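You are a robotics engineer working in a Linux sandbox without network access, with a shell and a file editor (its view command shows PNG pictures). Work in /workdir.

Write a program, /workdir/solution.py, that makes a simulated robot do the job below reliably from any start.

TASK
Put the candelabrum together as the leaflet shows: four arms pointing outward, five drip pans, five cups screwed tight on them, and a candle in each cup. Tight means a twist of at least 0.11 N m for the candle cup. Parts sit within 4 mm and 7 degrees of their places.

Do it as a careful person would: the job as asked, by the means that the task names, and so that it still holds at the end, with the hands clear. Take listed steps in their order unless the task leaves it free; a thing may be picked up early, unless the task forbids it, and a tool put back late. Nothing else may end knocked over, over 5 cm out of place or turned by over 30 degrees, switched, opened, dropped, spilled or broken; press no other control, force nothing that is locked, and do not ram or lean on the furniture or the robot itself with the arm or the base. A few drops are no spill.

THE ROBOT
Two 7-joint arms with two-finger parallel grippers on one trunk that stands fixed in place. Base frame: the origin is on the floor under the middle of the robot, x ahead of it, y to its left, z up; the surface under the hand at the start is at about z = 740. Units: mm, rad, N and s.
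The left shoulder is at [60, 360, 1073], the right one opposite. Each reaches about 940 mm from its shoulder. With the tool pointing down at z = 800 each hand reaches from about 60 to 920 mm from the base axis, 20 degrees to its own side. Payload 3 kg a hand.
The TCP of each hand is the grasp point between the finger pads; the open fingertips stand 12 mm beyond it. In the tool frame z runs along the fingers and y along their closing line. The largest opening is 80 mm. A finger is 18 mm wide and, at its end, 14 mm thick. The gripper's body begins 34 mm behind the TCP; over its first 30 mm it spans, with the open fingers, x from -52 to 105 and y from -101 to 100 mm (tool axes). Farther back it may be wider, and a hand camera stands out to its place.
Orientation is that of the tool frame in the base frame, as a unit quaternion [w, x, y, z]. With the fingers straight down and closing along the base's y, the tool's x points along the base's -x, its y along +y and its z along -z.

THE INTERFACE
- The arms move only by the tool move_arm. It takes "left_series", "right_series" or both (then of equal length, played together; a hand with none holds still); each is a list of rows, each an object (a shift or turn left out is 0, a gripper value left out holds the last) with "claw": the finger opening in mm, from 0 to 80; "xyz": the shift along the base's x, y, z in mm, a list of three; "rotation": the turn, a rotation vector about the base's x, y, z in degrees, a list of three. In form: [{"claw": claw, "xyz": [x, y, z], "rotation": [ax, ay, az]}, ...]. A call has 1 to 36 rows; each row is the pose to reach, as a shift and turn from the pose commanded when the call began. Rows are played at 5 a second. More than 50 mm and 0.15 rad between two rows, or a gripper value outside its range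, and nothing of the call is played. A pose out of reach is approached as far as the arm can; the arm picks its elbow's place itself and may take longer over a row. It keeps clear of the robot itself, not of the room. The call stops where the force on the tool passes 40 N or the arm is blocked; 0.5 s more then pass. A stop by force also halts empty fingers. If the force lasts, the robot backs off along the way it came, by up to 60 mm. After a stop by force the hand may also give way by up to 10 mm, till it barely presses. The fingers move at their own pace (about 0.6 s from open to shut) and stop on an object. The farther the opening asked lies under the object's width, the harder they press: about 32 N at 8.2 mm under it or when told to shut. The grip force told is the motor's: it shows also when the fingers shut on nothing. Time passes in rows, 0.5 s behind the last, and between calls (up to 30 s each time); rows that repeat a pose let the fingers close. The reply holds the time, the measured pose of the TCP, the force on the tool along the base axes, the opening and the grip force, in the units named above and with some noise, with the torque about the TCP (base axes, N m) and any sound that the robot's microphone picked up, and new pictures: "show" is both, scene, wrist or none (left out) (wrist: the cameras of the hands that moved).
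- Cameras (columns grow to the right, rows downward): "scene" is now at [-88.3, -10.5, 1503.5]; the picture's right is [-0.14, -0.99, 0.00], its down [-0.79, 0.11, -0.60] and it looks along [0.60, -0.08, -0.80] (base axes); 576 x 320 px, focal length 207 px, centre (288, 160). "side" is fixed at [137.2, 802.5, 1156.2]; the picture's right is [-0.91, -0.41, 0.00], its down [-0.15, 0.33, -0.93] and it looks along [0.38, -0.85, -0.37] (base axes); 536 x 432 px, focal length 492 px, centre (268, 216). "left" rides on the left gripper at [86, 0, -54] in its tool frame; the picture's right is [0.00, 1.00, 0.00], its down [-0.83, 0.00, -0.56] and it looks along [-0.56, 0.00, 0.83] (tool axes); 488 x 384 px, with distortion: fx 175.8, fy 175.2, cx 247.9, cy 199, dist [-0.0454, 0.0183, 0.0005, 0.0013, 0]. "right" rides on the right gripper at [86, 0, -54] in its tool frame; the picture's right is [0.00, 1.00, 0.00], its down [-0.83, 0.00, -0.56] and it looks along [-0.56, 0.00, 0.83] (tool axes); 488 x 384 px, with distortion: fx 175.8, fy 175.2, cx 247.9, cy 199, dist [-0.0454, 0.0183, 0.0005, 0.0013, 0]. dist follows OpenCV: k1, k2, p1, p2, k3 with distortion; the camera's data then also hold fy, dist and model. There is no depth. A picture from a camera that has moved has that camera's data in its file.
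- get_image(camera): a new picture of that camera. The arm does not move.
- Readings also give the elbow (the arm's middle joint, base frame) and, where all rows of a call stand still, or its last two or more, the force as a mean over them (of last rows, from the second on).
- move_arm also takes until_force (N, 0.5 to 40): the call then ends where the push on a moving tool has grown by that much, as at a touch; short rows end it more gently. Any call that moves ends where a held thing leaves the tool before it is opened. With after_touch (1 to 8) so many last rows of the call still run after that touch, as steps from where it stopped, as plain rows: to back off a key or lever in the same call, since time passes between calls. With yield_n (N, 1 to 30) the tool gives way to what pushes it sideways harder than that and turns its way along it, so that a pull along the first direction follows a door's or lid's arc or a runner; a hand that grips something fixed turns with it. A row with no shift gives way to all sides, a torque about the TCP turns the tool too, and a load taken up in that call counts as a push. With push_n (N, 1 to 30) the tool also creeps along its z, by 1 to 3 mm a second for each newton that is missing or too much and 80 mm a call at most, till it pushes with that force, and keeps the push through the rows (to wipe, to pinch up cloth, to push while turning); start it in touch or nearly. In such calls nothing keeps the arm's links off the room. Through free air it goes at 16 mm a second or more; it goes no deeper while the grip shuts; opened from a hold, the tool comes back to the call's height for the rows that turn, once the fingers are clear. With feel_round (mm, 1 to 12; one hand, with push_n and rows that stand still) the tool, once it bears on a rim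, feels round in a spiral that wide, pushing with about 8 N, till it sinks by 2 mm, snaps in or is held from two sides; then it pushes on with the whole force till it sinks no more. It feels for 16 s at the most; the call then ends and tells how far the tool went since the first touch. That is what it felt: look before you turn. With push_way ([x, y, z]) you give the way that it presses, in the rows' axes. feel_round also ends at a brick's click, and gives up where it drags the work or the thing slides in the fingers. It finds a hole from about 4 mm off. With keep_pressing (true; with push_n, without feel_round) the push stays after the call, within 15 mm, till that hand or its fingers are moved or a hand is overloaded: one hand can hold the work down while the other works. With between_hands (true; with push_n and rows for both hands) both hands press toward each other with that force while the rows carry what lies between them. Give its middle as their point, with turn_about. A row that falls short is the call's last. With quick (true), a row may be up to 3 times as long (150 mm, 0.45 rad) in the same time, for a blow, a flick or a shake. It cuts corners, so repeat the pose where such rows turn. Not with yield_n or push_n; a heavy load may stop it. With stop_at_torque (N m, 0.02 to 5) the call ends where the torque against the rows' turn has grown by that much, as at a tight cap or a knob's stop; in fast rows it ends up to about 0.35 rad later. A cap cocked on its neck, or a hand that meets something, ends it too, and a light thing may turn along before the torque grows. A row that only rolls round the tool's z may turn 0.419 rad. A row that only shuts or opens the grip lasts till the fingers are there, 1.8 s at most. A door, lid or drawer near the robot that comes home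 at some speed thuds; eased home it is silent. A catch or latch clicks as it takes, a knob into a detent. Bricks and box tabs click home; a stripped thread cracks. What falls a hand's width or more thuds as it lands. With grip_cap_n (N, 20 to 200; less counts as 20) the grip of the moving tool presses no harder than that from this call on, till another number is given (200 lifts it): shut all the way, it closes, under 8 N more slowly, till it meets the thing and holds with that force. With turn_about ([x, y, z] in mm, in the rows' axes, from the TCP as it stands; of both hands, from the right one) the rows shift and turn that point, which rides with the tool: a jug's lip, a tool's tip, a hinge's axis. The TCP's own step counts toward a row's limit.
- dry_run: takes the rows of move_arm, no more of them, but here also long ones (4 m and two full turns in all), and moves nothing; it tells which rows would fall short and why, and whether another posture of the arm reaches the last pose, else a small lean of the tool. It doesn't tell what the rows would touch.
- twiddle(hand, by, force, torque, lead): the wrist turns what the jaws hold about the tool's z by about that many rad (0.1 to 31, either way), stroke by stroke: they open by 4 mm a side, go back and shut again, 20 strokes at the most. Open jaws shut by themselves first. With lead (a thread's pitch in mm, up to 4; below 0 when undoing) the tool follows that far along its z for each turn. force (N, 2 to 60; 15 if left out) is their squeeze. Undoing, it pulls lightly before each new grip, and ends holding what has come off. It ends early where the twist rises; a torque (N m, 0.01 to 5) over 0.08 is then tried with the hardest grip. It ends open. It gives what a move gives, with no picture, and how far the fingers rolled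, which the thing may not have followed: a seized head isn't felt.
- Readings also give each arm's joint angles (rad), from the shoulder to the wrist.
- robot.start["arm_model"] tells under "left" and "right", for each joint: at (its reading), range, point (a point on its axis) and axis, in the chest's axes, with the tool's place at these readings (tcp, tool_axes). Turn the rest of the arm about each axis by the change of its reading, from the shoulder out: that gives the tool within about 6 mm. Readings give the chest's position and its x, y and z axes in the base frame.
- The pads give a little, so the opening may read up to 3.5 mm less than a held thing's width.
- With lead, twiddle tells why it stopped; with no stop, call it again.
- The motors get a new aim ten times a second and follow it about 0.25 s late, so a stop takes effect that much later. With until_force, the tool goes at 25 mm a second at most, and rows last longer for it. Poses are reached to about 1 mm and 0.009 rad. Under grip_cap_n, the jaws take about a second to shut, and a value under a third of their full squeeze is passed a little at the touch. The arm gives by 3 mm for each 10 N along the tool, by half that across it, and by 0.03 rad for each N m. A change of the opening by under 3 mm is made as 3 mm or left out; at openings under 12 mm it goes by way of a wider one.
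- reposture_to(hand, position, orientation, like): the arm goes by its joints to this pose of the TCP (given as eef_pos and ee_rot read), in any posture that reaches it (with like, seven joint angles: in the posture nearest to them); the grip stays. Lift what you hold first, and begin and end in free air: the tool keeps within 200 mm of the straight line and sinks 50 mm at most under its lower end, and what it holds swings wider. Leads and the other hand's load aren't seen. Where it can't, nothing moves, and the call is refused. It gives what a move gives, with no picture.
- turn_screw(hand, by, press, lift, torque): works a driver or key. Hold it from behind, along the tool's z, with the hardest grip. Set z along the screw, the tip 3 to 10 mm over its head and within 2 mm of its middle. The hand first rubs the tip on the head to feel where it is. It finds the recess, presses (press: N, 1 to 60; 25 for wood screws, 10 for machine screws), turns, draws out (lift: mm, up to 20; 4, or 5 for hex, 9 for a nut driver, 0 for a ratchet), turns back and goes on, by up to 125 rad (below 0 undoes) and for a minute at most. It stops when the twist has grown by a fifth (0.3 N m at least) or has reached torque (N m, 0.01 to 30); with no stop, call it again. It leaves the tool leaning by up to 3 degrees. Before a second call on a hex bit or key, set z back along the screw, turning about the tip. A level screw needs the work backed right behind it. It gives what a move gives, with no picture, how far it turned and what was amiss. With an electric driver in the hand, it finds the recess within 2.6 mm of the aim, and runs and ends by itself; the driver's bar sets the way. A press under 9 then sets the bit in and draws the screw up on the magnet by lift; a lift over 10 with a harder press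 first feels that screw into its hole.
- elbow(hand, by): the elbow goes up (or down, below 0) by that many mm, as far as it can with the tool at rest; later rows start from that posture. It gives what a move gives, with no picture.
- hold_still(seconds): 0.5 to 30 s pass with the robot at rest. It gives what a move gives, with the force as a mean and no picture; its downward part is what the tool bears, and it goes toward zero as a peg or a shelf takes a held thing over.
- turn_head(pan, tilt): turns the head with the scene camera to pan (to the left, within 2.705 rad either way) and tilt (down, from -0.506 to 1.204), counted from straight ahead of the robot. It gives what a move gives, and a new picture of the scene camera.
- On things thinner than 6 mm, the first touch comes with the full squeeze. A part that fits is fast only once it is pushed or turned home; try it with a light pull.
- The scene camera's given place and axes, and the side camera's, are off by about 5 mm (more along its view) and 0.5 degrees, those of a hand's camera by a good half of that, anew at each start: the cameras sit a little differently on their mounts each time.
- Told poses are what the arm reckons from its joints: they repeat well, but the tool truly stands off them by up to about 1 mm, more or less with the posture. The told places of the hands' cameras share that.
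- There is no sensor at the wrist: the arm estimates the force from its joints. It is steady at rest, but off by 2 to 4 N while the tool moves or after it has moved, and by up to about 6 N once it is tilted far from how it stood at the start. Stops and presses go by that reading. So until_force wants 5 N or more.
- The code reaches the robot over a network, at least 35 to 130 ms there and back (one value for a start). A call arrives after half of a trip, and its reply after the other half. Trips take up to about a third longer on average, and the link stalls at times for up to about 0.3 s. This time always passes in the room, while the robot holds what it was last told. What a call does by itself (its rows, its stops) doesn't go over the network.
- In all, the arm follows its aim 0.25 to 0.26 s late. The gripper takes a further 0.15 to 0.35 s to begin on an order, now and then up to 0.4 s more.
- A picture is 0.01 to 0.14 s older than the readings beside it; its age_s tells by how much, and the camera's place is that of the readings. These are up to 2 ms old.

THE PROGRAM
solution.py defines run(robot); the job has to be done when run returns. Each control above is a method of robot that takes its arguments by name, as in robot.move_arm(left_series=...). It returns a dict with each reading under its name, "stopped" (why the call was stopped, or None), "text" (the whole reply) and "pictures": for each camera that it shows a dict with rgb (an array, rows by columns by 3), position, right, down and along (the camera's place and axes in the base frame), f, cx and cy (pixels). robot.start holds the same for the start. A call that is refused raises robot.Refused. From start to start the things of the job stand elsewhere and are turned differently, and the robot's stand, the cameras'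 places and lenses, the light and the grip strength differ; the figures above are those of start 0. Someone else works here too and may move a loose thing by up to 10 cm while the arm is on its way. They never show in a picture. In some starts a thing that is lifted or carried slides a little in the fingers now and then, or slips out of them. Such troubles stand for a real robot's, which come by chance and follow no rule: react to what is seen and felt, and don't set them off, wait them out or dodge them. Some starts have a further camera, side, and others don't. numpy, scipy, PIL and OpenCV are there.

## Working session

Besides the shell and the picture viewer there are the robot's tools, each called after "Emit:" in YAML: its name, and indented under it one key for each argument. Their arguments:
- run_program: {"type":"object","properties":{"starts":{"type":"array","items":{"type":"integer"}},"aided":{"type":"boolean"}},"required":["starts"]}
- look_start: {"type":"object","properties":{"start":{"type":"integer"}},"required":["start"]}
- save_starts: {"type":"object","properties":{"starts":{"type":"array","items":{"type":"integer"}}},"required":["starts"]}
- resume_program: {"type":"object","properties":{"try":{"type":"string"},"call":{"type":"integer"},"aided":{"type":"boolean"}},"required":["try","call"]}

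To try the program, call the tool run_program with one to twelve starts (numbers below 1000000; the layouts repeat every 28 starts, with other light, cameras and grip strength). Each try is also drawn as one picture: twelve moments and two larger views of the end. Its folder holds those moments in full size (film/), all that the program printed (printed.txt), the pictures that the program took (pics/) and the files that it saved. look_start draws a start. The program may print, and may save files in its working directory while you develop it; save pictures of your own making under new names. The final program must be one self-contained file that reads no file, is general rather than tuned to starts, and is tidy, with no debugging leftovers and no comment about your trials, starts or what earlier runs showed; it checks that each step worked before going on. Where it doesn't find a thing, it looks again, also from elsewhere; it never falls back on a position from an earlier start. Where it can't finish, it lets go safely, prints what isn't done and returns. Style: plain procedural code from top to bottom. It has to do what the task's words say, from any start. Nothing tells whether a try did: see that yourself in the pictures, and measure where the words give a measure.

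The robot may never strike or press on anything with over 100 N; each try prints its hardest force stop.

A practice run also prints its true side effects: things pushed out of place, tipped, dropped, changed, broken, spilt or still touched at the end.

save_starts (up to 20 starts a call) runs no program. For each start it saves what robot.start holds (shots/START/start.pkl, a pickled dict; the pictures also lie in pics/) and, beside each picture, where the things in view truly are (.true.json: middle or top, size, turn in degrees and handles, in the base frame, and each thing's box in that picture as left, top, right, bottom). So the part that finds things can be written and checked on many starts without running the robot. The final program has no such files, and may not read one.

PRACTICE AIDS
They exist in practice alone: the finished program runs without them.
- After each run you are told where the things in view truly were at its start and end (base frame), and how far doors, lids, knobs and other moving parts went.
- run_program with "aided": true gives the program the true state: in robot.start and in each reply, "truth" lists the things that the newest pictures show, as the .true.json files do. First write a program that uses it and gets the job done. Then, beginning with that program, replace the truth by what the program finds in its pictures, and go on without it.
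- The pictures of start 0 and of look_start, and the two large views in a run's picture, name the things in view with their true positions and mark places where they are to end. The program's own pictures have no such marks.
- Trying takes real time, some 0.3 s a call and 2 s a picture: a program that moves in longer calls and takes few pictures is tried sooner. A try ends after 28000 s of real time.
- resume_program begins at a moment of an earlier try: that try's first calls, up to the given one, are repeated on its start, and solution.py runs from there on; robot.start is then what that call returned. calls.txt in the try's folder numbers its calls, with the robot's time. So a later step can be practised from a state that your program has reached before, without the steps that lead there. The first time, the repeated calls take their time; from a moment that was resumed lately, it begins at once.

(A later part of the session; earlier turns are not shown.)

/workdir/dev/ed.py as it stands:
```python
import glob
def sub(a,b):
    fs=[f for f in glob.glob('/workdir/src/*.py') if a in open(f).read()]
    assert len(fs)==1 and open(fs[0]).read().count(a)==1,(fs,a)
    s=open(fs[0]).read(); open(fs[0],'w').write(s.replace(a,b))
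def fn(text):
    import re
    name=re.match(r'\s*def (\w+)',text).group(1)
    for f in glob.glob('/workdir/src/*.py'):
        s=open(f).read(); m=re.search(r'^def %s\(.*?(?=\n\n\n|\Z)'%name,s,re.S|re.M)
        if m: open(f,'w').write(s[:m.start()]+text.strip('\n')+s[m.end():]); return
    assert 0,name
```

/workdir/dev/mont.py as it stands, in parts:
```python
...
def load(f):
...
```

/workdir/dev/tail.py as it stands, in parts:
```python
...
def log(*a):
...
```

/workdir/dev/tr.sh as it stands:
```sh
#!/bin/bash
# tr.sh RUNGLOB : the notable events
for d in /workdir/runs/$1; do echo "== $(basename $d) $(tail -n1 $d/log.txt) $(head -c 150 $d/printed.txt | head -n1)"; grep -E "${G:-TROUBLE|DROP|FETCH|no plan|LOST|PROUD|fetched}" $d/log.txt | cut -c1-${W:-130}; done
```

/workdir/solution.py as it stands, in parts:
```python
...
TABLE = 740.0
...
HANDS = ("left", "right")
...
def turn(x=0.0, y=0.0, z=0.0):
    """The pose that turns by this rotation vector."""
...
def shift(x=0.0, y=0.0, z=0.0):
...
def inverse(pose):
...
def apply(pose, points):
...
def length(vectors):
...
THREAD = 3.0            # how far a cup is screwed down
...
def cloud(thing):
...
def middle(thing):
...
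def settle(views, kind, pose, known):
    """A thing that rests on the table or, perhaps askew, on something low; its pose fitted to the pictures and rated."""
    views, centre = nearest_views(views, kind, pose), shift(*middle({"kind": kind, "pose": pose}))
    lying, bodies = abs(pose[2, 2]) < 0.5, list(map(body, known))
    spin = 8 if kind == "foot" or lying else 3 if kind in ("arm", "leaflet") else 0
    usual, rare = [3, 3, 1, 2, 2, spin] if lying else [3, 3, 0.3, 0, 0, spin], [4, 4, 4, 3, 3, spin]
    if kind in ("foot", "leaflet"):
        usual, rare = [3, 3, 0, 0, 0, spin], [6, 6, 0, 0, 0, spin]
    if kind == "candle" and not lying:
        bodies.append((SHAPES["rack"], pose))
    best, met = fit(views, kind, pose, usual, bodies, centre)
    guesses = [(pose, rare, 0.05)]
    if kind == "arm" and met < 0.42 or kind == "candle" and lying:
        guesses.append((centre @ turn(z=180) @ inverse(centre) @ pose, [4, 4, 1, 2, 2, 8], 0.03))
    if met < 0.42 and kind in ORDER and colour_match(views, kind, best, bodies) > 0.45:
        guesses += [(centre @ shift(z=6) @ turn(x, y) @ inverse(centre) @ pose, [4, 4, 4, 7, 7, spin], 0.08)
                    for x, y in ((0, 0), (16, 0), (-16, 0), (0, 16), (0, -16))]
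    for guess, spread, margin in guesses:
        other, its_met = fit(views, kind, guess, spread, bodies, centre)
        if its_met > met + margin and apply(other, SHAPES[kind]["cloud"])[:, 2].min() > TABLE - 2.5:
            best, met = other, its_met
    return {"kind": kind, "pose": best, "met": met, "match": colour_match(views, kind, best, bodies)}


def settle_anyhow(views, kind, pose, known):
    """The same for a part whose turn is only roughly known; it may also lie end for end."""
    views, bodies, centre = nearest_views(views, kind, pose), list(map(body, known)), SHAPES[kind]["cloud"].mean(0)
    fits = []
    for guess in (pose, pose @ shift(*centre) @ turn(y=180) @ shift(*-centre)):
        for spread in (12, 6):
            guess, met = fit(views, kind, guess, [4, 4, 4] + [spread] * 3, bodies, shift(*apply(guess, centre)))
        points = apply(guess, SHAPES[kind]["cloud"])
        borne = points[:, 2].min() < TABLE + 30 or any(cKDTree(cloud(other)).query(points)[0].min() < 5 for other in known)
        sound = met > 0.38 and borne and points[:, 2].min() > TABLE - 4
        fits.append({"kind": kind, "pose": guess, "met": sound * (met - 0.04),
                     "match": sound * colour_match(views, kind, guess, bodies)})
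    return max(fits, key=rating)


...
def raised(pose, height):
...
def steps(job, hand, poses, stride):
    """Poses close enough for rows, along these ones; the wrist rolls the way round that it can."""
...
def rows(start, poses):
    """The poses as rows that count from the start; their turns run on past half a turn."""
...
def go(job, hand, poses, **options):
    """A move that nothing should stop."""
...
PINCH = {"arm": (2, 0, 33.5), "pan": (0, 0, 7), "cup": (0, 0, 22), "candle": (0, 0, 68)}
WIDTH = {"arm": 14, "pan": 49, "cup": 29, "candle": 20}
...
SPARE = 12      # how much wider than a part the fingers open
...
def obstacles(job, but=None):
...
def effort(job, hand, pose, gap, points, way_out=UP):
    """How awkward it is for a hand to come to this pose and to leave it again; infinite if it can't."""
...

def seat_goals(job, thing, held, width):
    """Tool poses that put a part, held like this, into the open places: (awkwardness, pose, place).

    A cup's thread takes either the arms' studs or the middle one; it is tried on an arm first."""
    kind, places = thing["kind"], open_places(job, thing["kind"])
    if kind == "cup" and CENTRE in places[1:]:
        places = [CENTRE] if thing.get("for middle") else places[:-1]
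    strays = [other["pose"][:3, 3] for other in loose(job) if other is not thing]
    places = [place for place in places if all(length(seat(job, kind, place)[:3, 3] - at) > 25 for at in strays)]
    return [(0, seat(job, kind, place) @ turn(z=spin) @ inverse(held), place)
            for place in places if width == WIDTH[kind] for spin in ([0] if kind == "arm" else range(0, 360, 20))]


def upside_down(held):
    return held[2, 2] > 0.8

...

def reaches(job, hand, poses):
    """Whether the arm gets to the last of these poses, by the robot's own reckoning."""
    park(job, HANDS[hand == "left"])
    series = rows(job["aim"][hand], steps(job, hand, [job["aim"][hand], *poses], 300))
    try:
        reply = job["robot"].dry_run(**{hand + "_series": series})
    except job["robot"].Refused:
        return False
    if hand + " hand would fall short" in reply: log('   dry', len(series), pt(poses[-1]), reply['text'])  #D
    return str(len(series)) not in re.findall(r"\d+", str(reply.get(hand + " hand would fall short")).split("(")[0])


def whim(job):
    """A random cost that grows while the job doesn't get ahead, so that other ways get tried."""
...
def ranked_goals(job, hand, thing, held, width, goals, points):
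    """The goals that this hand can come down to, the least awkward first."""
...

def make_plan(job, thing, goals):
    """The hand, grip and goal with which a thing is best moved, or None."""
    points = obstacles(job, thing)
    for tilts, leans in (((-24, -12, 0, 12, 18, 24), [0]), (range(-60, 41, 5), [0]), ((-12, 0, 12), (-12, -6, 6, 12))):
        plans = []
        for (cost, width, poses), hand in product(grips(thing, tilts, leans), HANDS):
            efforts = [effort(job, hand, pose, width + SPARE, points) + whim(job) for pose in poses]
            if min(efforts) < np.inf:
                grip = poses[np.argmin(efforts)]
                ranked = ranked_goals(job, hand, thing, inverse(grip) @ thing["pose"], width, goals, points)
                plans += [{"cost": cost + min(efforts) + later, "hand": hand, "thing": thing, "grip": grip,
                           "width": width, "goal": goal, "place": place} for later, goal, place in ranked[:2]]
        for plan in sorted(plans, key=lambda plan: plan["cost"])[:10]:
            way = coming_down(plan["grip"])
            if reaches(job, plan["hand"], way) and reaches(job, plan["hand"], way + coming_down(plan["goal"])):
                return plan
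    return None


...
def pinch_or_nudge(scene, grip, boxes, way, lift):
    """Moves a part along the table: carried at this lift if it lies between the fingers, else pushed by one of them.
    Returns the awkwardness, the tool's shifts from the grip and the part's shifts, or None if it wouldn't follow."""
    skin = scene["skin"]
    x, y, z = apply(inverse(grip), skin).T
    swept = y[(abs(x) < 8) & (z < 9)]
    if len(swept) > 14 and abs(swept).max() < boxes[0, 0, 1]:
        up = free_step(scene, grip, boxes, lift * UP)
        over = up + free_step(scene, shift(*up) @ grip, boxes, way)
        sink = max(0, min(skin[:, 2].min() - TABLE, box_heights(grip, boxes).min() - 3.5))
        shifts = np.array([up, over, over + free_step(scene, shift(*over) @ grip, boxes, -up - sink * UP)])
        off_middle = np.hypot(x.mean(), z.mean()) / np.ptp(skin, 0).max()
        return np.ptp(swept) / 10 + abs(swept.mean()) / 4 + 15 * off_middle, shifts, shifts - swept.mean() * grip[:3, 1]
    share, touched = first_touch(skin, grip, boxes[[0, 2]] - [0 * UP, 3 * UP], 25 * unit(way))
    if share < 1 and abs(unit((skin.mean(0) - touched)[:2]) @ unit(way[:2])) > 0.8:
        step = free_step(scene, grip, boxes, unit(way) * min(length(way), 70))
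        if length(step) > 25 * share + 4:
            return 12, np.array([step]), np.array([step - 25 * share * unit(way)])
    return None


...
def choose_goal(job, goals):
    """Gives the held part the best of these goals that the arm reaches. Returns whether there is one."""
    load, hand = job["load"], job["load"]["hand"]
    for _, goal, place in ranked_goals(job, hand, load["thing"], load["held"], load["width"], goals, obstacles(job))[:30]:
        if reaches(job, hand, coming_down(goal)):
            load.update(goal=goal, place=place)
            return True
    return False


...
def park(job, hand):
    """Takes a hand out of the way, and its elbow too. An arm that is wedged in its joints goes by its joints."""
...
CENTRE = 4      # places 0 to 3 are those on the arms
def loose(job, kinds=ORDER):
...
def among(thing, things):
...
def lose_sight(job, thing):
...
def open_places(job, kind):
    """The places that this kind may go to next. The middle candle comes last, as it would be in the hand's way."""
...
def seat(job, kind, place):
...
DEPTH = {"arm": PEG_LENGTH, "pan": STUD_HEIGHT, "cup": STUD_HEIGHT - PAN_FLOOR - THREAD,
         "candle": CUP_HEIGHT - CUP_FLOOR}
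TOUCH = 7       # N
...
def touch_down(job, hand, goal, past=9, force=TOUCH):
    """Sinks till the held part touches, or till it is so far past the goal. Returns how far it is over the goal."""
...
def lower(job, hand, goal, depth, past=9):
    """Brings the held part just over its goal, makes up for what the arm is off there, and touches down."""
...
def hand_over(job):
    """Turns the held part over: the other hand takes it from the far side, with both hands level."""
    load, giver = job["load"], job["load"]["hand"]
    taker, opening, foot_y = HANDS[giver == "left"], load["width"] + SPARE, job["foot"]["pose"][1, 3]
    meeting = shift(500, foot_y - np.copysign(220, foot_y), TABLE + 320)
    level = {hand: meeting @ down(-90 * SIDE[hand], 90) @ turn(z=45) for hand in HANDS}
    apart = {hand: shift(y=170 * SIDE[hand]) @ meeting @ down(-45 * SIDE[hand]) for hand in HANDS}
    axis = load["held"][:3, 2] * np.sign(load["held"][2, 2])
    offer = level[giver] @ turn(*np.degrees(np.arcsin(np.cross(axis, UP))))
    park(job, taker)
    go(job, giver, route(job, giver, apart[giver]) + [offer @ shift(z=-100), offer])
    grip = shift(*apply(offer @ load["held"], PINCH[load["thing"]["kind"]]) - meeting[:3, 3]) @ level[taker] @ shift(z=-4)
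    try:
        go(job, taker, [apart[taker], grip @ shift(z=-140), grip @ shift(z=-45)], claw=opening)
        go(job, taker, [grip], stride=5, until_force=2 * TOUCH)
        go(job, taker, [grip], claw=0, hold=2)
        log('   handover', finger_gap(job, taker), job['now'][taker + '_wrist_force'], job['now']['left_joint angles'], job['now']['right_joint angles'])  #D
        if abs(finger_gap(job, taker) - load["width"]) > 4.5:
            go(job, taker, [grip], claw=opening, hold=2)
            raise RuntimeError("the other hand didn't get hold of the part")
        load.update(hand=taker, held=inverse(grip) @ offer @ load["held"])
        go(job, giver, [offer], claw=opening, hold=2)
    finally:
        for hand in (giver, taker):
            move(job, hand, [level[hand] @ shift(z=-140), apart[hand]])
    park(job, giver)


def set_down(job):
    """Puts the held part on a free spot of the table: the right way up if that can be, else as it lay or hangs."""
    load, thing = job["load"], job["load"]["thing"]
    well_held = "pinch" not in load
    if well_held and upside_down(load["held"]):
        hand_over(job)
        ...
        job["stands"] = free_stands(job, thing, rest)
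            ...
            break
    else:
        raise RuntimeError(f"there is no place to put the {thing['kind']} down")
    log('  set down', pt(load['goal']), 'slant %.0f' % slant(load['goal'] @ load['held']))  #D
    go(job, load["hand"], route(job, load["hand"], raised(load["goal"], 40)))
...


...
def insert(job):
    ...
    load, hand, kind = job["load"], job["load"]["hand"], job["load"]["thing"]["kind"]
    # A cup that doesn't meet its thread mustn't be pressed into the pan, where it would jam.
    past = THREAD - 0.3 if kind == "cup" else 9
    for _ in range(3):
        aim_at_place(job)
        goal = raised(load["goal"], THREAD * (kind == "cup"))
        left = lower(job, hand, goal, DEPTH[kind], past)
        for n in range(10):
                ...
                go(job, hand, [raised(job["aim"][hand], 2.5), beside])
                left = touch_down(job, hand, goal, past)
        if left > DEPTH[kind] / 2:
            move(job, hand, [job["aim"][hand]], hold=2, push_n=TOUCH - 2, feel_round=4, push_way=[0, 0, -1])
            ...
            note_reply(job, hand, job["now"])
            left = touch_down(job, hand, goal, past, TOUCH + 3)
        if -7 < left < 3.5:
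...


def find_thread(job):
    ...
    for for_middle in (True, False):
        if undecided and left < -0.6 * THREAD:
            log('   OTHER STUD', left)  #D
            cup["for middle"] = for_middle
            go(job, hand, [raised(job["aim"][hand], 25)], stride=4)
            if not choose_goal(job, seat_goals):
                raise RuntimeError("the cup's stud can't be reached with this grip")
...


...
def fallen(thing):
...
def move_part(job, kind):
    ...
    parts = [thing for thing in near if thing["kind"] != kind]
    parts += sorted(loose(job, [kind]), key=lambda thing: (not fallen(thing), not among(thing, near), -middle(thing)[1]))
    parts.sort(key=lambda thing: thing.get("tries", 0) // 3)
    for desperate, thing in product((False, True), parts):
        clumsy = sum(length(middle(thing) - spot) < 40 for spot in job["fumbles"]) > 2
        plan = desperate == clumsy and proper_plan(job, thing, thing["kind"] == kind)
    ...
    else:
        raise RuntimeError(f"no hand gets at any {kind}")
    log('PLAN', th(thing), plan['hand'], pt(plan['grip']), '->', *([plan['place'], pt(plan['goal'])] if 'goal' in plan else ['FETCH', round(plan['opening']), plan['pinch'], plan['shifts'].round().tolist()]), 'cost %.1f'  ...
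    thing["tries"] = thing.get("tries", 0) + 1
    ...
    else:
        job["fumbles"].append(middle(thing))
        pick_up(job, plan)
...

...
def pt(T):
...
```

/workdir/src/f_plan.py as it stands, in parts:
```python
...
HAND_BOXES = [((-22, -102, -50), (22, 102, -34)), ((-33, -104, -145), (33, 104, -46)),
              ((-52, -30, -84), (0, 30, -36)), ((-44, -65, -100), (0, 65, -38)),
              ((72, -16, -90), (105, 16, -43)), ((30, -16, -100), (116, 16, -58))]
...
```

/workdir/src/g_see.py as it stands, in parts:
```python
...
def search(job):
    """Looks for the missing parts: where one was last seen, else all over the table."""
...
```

```bash
cd /workdir && W=150 G="TROUBLE|DROP|FETCH|LOST|SOUND|found" dev/tr.sh 020_start1 | awk 'NR==1||NR>20' | head -50
```

```text
== 020_start1 [584 2693] END cpu 3252 Not done: 1 pan(s) not in place, 5 cup(s) not in place, 5 candle(s) not in place, 0 mounted cup(s) not tight; no hand gets at any pan.
[47 169] TROUBLE the pan isn't where it was
[56 206]    found pan(500.3 -56.0 740.0 yaw 0.0 sl 0.0) m0.86 c0.95
[198 534] DROP carry pan (568.6 -147.6 917.9 yaw 175 tilt -12 lean -0)
[199 536]    SOUND ['heard: thud']
[201 539] TROUBLE the part isn't in the fingers
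[253 714] DROP lift pan
[257 721] TROUBLE the part isn't in the fingers
[266 763]    found pan(420.4 -95.6 740.0 yaw 0.0 sl 0.0) m0.88 c0.97
[293 840] TROUBLE no pan was found
[307 904] TROUBLE no pan was found
[322 973] TROUBLE no pan was found
[337 1041] TROUBLE no pan was found
[352 1107] TROUBLE no pan was found
[367 1176] TROUBLE no pan was found
[383 1248] TROUBLE no pan was found
[398 1315] TROUBLE no pan was found
[413 1383] TROUBLE no pan was found
[428 1452] TROUBLE no pan was found
[443 1520] TROUBLE no pan was found
[458 1584] TROUBLE no pan was found
[473 1651]    found pan(880.4 -809.5 757.9 yaw -0.0 sl 179.1) m0.29 c0.51
[475 1670] TROUBLE no hand gets at any pan
[481 1725] TROUBLE no hand gets at any pan
[487 1780] TROUBLE no hand gets at any pan
[493 1835] TROUBLE no hand gets at any pan
[499 1892] TROUBLE no hand gets at any pan
[505 1951] TROUBLE no hand gets at any pan
[511 2006] TROUBLE no hand gets at any pan
[517 2065] TROUBLE no hand gets at any pan
[523 2124] TROUBLE no hand gets at any pan
[529 2179] TROUBLE no hand gets at any pan
[535 2234] TROUBLE no hand gets at any pan
[541 2290] TROUBLE no hand gets at any pan
[547 2350] TROUBLE no hand gets at any pan
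[553 2410] TROUBLE no hand gets at any pan
[559 2466] TROUBLE no hand gets at any pan
[565 2520] TROUBLE no hand gets at any pan
[571 2577] TROUBLE no hand gets at any pan
[577 2632] TROUBLE no hand gets at any pan
```

```bash
cd /workdir && python3 - <<'E'
import glob,re
for f in sorted(glob.glob('runs/020_*/log.txt')):
    L=open(f).read().split('\n'); a=b=0; seen=set()
    for i,l in enumerate(L):
        m=re.search(r'dry (\d+) (\(.*?\)) .*fall short: row ([\d, ]+)\((.*)',l)
        if m:
            if m.group(1) in re.findall(r'\d+',m.group(3)): a+=1
            else:
                b+=1
                if m.group(2) not in seen: print('  ',l[:12],m.group(1),m.group(2),m.group(3),m.group(4)[:100])
                seen.add(m.group(2))
    print(f,a,b)
E
```

```text
runs/020_start1/log.txt 0 0
runs/020_start10/log.txt 8 0
runs/020_start20/log.txt 0 0
runs/020_start22/log.txt 0 0
runs/020_start23/log.txt 0 0
   [239 737]    6 (495.8 -209.5 774.2 yaw 149 tilt -59 lean 0) 2, 3, 4, 5  row 2: joint 6, 7 at its end (1 is at the shoulder); short by 13.0 mm and 0.436 rad; another posture
   [289 819]    5 (475.9 -206.3 774.2 yaw 179 tilt -59 lean 0) 1  row 1: joint 5, 6 at its end (1 is at the shoulder); short by 17.0 mm and 0.401 rad; another posture
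runs/020_start25/log.txt 4 19
runs/020_start26/log.txt 0 0
   [724 2575]   9 (412.8 -178.4 858.7 yaw -155 tilt -84 lean -0) 6, 7  row 6: the arm is stretched; short by 45.0 mm and 0.559 rad; another posture of the arm reaches the 
runs/020_start3/log.txt 0 1
runs/020_start5/log.txt 0 0
runs/020_start7/log.txt 0 0
```

```bash
cd /workdir && cp -r src dev/src_020 && cd dev && python3 - <<'E'
from ed import *
# cups: touch by force like the rest; lift slowly
sub('''    # A cup that doesn't meet its thread mustn't be pressed into the pan, where it would jam.
    past = THREAD - 0.3 if kind == "cup" else 9
''','')
sub('left = lower(job, hand, goal, DEPTH[kind], past)','left = lower(job, hand, goal, DEPTH[kind])')
sub('left = touch_down(job, hand, goal, past)\n        if left > DEPTH','left = touch_down(job, hand, goal)\n        if left > DEPTH')
sub('left = touch_down(job, hand, goal, past, TOUCH + 3)','left = touch_down(job, hand, goal, force=TOUCH + 3)')
sub('left < -0.6 * THREAD','left < -THREAD / 3')
sub('''            go(job, hand, [raised(job["aim"][hand], 25)], stride=4)
''','''            # Lifted slowly, so that a pan that clings to the cup slides off while the stud still guides it.
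            go(job, hand, [raised(job["aim"][hand], 25)], stride=0.15)
''')
sub('import re\n','')
fn('''
def reaches(job, hand, poses):
    """Whether the arm gets through these poses, by the robot's own reckoning."""
    park(job, HANDS[hand == "left"])
    series = rows(job["aim"][hand], steps(job, hand, [job["aim"][hand], *poses], 300))
    try:
        reply = job["robot"].dry_run(**{hand + "_series": series})
    except job["robot"].Refused:
        return False
    if hand + " hand would fall short" in reply: log('   dry', len(series), pt(poses[-1]), reply['text'])  #D
    return hand + " hand would fall short" not in reply
''')
sub('''    else:
        raise RuntimeError(f"there is no place to put''','''    else:
        park(job, load["hand"])
        raise RuntimeError(f"there is no place to put''')
sub('for guess, spread, margin in guesses:','for guess, spread, margin in guesses if len(views) > 1 else ():')
sub('''        return np.ptp(swept) / 10 + abs(swept.mean()) / 4 + 15 * off_middle, shifts, shifts - swept.mean() * grip[:3, 1]
''','''        taper = np.ptp(y[(abs(x) < 14) & (z < 15)]) - np.ptp(swept)
        cost = np.ptp(swept) / 10 + abs(swept.mean()) / 4 + 15 * off_middle + 2 * min(taper, 6)
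        return cost, shifts, shifts - swept.mean() * grip[:3, 1]
''')
fn('''
def seat_goals(job, thing, held, width):
    """Tool poses that put a part, held like this, into the open places: (awkwardness, pose, place).

    A cup's thread takes either the arms' studs or the middle one; it is tried on an arm first.
    Poses from which the camera would see the place from below are left out."""
    kind, places = thing["kind"], open_places(job, thing["kind"])
    if kind == "cup" and CENTRE in places[1:]:
        places = [CENTRE] if thing.get("for middle") else places[:-1]
    strays = [other["pose"][:3, 3] for other in loose(job) if other is not thing]
    places = [place for place in places if all(length(seat(job, kind, place)[:3, 3] - at) > 25 for at in strays)]
    goals = [(0, seat(job, kind, place) @ turn(z=spin) @ inverse(held), place)
             for place in places if width == WIDTH[kind] for spin in ([0] if kind == "arm" else range(0, 360, 20))]
    return [goal for goal in goals if goal[1][2, 0] > -0.75]
''')
sub('''def make_plan(job, thing, goals):''','''def fumbled(job, grip):
    """How often a grip much like this one has lately come to nothing."""
    return sum(length((other - grip)[:3, 3]) < 20 and abs(other[:, 1] @ grip[:, 1]) > 0.8 for other in job["fumbles"])


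def make_plan(job, thing, goals):''')
sub('efforts = [effort(job, hand, pose, width + SPARE, points) + whim(job) for pose in poses]',
    'efforts = [effort(job, hand, pose, width + SPARE, points) + 6 * fumbled(job, pose) + whim(job)\n                       for pose in poses]')
sub('clumsy = sum(length(middle(thing) - spot) < 40 for spot in job["fumbles"]) > 2','clumsy = sum(length(cloud(thing) - grip[:3, 3]).min() < 30 for grip in job["fumbles"]) > 2')
sub('job["fumbles"].append(middle(thing))','job["fumbles"].append(plan["grip"])')
sub('''    else:
        raise RuntimeError(f"no hand gets at any {kind}")''','''    else:
        for thing in parts:
            lose_sight(job, thing)
        raise RuntimeError(f"no hand gets at any {kind}")''')
E
cd /workdir && python3 dev/build.py final && awk 'length>120{print FILENAME": "FNR": "length}' solution.py; cat dev/t5.py | head -50
```

```text
1687 lines
solution.py: 493: 121
solution.py: 524: 123
solution.py: 722: 121
solution.py: 1005: 122
solution.py: 1387: 122
solution.py: 1583: 121
import sys; sys.path.insert(0,'/workdir/dev')
from core import *
from map import topmap
import copy
def reaches(*a): return True
import core; core.reaches=reaches
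JOBS=[lj('/workdir/runs/'+d,30) for d in ('016_start0','016_start1','016_start3','016_start4','015_start5','015_start7')]
def scene(seed):
    rng=np.random.default_rng(seed); job=copy.deepcopy(JOBS[seed%len(JOBS)]); job['whim']=0; job['random']=rng
    job['now']={h+'_joint angles':np.zeros(7) for h in HANDS}
    job['foot']['pose'][2,3]=TABLE
    kind=rng.choice(ORDER); k=ORDER.index(kind)
    parts=finished(job,ORDER[:k+1]); parts=[p for p in parts if p['kind']!=kind or rng.random()<0.5]
    job['things']=[t for t in job['things'] if t['kind'] not in ORDER or ORDER.index(t['kind'])>k and length(middle(t)-job['foot']['pose'][:3,3])>200]+parts
    tree=cKDTree(np.vstack([obstacles(job),job['wood'],job['off table']]))
    while True:
        rest=[r for r in RESTS[kind] if kind in('pan','cup') or slant(r)>20]; rest=rest[rng.integers(len(rest))]
        a,r=rng.uniform(0,2*np.pi),rng.uniform(60,170)
        t={'kind':kind,'pose':turn(z=rng.uniform(0,360))@rest}
        t['pose']=shift(*(job['foot']['pose'][:3,3]+[r*np.cos(a),r*np.sin(a),0]-middle(t)*[1,1,0]))@t['pose']
        P=cloud(t)
        if tree.query(P)[0].min()>2 and length((P-job['foot']['pose'][:3,3])[:,:2]).min()>60: break
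    job['things'].append(t); return job,t
def proper(job,t):
    pts=obstacles(job,t)
    return any(effort(job,h,p,w+SPARE,pts)<np.inf for _,w,ps_ in grips(t,range(-60,41,10),[0]) for p in ps_ for h in HANDS)
if __name__=='__main__':
  for seed in eval(sys.argv[1]):
    job,t=scene(seed); out=[]; t0=time.time(); p0=(middle(t)-job['foot']['pose'][:3,3])[:2].round()
    if proper(job,t): continue
    ok=False
    for i in range(5):
        plan=core.makeshift_plan(job,t)
        if not plan: out.append('none'); 
        else:
            d=plan['end']-cloud(t).mean(0); t['pose']=shift(*d)@t['pose']; out.append('%s%.0f c%.0f'%('P' if len(plan['shifts'])>1 else 'N',length(d),plan['cost'])+str((middle(t)-job['foot']['pose'][:3,3])[:2].round().astype(int)))
            if proper(job,t): ok=True; break
        if out.count('none')>0: break
    print(seed,t['kind'],p0,'sl%.0f'%slant(t['pose']),out,'OK' if ok else 'FAIL','%.0fs'%(time.time()-t0),flush=True)
```

```bash
cd /workdir/dev && python3 - <<'E'
from ed import *
sub('"""A thing that rests on the table or, perhaps askew, on something low; its pose fitted to the pictures and rated."""','"""A thing that rests on the table or, perhaps askew, on something low: fitted to the pictures and rated."""')
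sub('''        borne = points[:, 2].min() < TABLE + 30 or any(cKDTree(cloud(other)).query(points)[0].min() < 5 for other in known)
        sound = met > 0.38 and borne and points[:, 2].min() > TABLE - 4
''','''        height = points[:, 2].min() - TABLE
        borne = height < 30 or any(cKDTree(cloud(other)).query(points)[0].min() < 5 for other in known)
        sound = met > 0.38 and borne and height > -4
''')
sub('''    for _, goal, place in ranked_goals(job, hand, load["thing"], load["held"], load["width"], goals, obstacles(job))[:30]:
''','''    ranked = ranked_goals(job, hand, load["thing"], load["held"], load["width"], goals, obstacles(job))
    for _, goal, place in ranked[:30]:
''')
sub('''    grip = shift(*apply(offer @ load["held"], PINCH[load["thing"]["kind"]]) - meeting[:3, 3]) @ level[taker] @ shift(z=-4)
''','''    pinch = apply(offer @ load["held"], PINCH[load["thing"]["kind"]])
    grip = shift(*pinch - meeting[:3, 3]) @ level[taker] @ shift(z=-4)
''')
sub('''    parts += sorted(loose(job, [kind]), key=lambda thing: (not fallen(thing), not among(thing, near), -middle(thing)[1]))''',
'''    parts += sorted(loose(job, [kind]), key=lambda part: (not fallen(part), not among(part, near), -middle(part)[1]))''')
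E
cd /workdir && python3 dev/build.py final && awk 'length>120{print FILENAME": "FNR": "$0}' solution.py; python3 dev/build.py; timeout 500 python3 dev/t5.py 'range(0,14)'
```

```text
1690 lines
solution.py: 723:                      for side in (1, -1) for x, thick, back, front in ((9, 15, -6, 12), (11, 27, -36, -6))] + HAND_BOXES)
1766 lines
0 candle [-110.  -87.] sl90 ['P104 c49[ -77 -186]'] OK 16s
1 pan [ 49. -93.] sl180 ['N64 c64[ 105 -124]', 'N68 c58[ 113 -191]'] OK 17s
2 candle [ -67. -102.] sl90 ['P128 c57[  13 -201]'] OK 14s
3 candle [-77.  10.] sl90 ['N52 c71[-101   56]', 'N50 c66[-129   14]', 'N59 c65[-157   67]', 'N52 c63[-153   14]'] OK 46s
4 cup [ 92. -65.] sl0 ['N17 c76[ 96 -48]', 'none'] FAIL 64s
5 cup [-49. -70.] sl0 ['N43 c73[-90 -58]', 'P95 c62[-149   16]'] OK 46s
6 pan [-44. -86.] sl180 ['N18 c76[-62 -80]', 'N17 c81[-64 -64]', 'N9 c87[-66 -55]', 'none'] FAIL 89s
7 candle [150.   5.] sl90 ['N39 c63[150 -34]', 'P67 c55[ 155 -100]'] OK 36s
8 cup [-93.  38.] sl0 ['N23 c72[-83  18]', 'P45 c74[-89 -26]', 'N29 c74[-79 -53]', 'N22 c76[-59 -62]', 'N14 c81[-63 -49]'] FAIL 152s
9 pan [ 103. -124.] sl180 ['N67 c50[ 122 -188]'] OK 8s
```

```bash
cd /workdir/dev && python3 - <<'E'
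from ed import *
fn('''
def hand_boxes(gap):
    fingers = [((-x, side * gap / 2, back), (x, side * (gap / 2 + thick), front))
               for side in (1, -1) for x, thick, back, front in ((9, 15, -6, 12), (11, 27, -36, -6))]
    return np.array(fingers + HAND_BOXES)
''')
E
cd /workdir && head -12 dev/core.py; df -h /workdir | tail -1; du -sh runs; python3 dev/build.py
```

```text
import glob,pickle,os,sys,time,json
for _f in sorted(glob.glob('/workdir/src/*.py')): exec(compile(open(_f).read(),_f,'exec'))
np.set_printoptions(precision=2,suppress=True,linewidth=170)
def tool_from_cam(p):
    told=np.eye(4); told[:3]=np.column_stack([p[n] for n in ('right','down','along','position')])
    M=np.eye(4); M[:3]=np.column_stack([[0,1,0],[-0.8268,0,-0.5625],[-0.5625,0,0.8268],[86,0,-54]])
    return told@inverse(M)
def pk(f,gap,cam):
    r=pickle.load(open(f,'rb')); p=list(r['pictures'].values())[0]
    return make_view(p,tool_from_cam(p),gap,cam)
def ps(T):
    return '(%.2f %.2f %.2f yaw %.1f slant %.1f)'%(*T[:3,3],heading(T[:,0]),slant(T))
/dev/vda        252G  4.4G   77G   6% /
2.9G	runs
1767 lines
```

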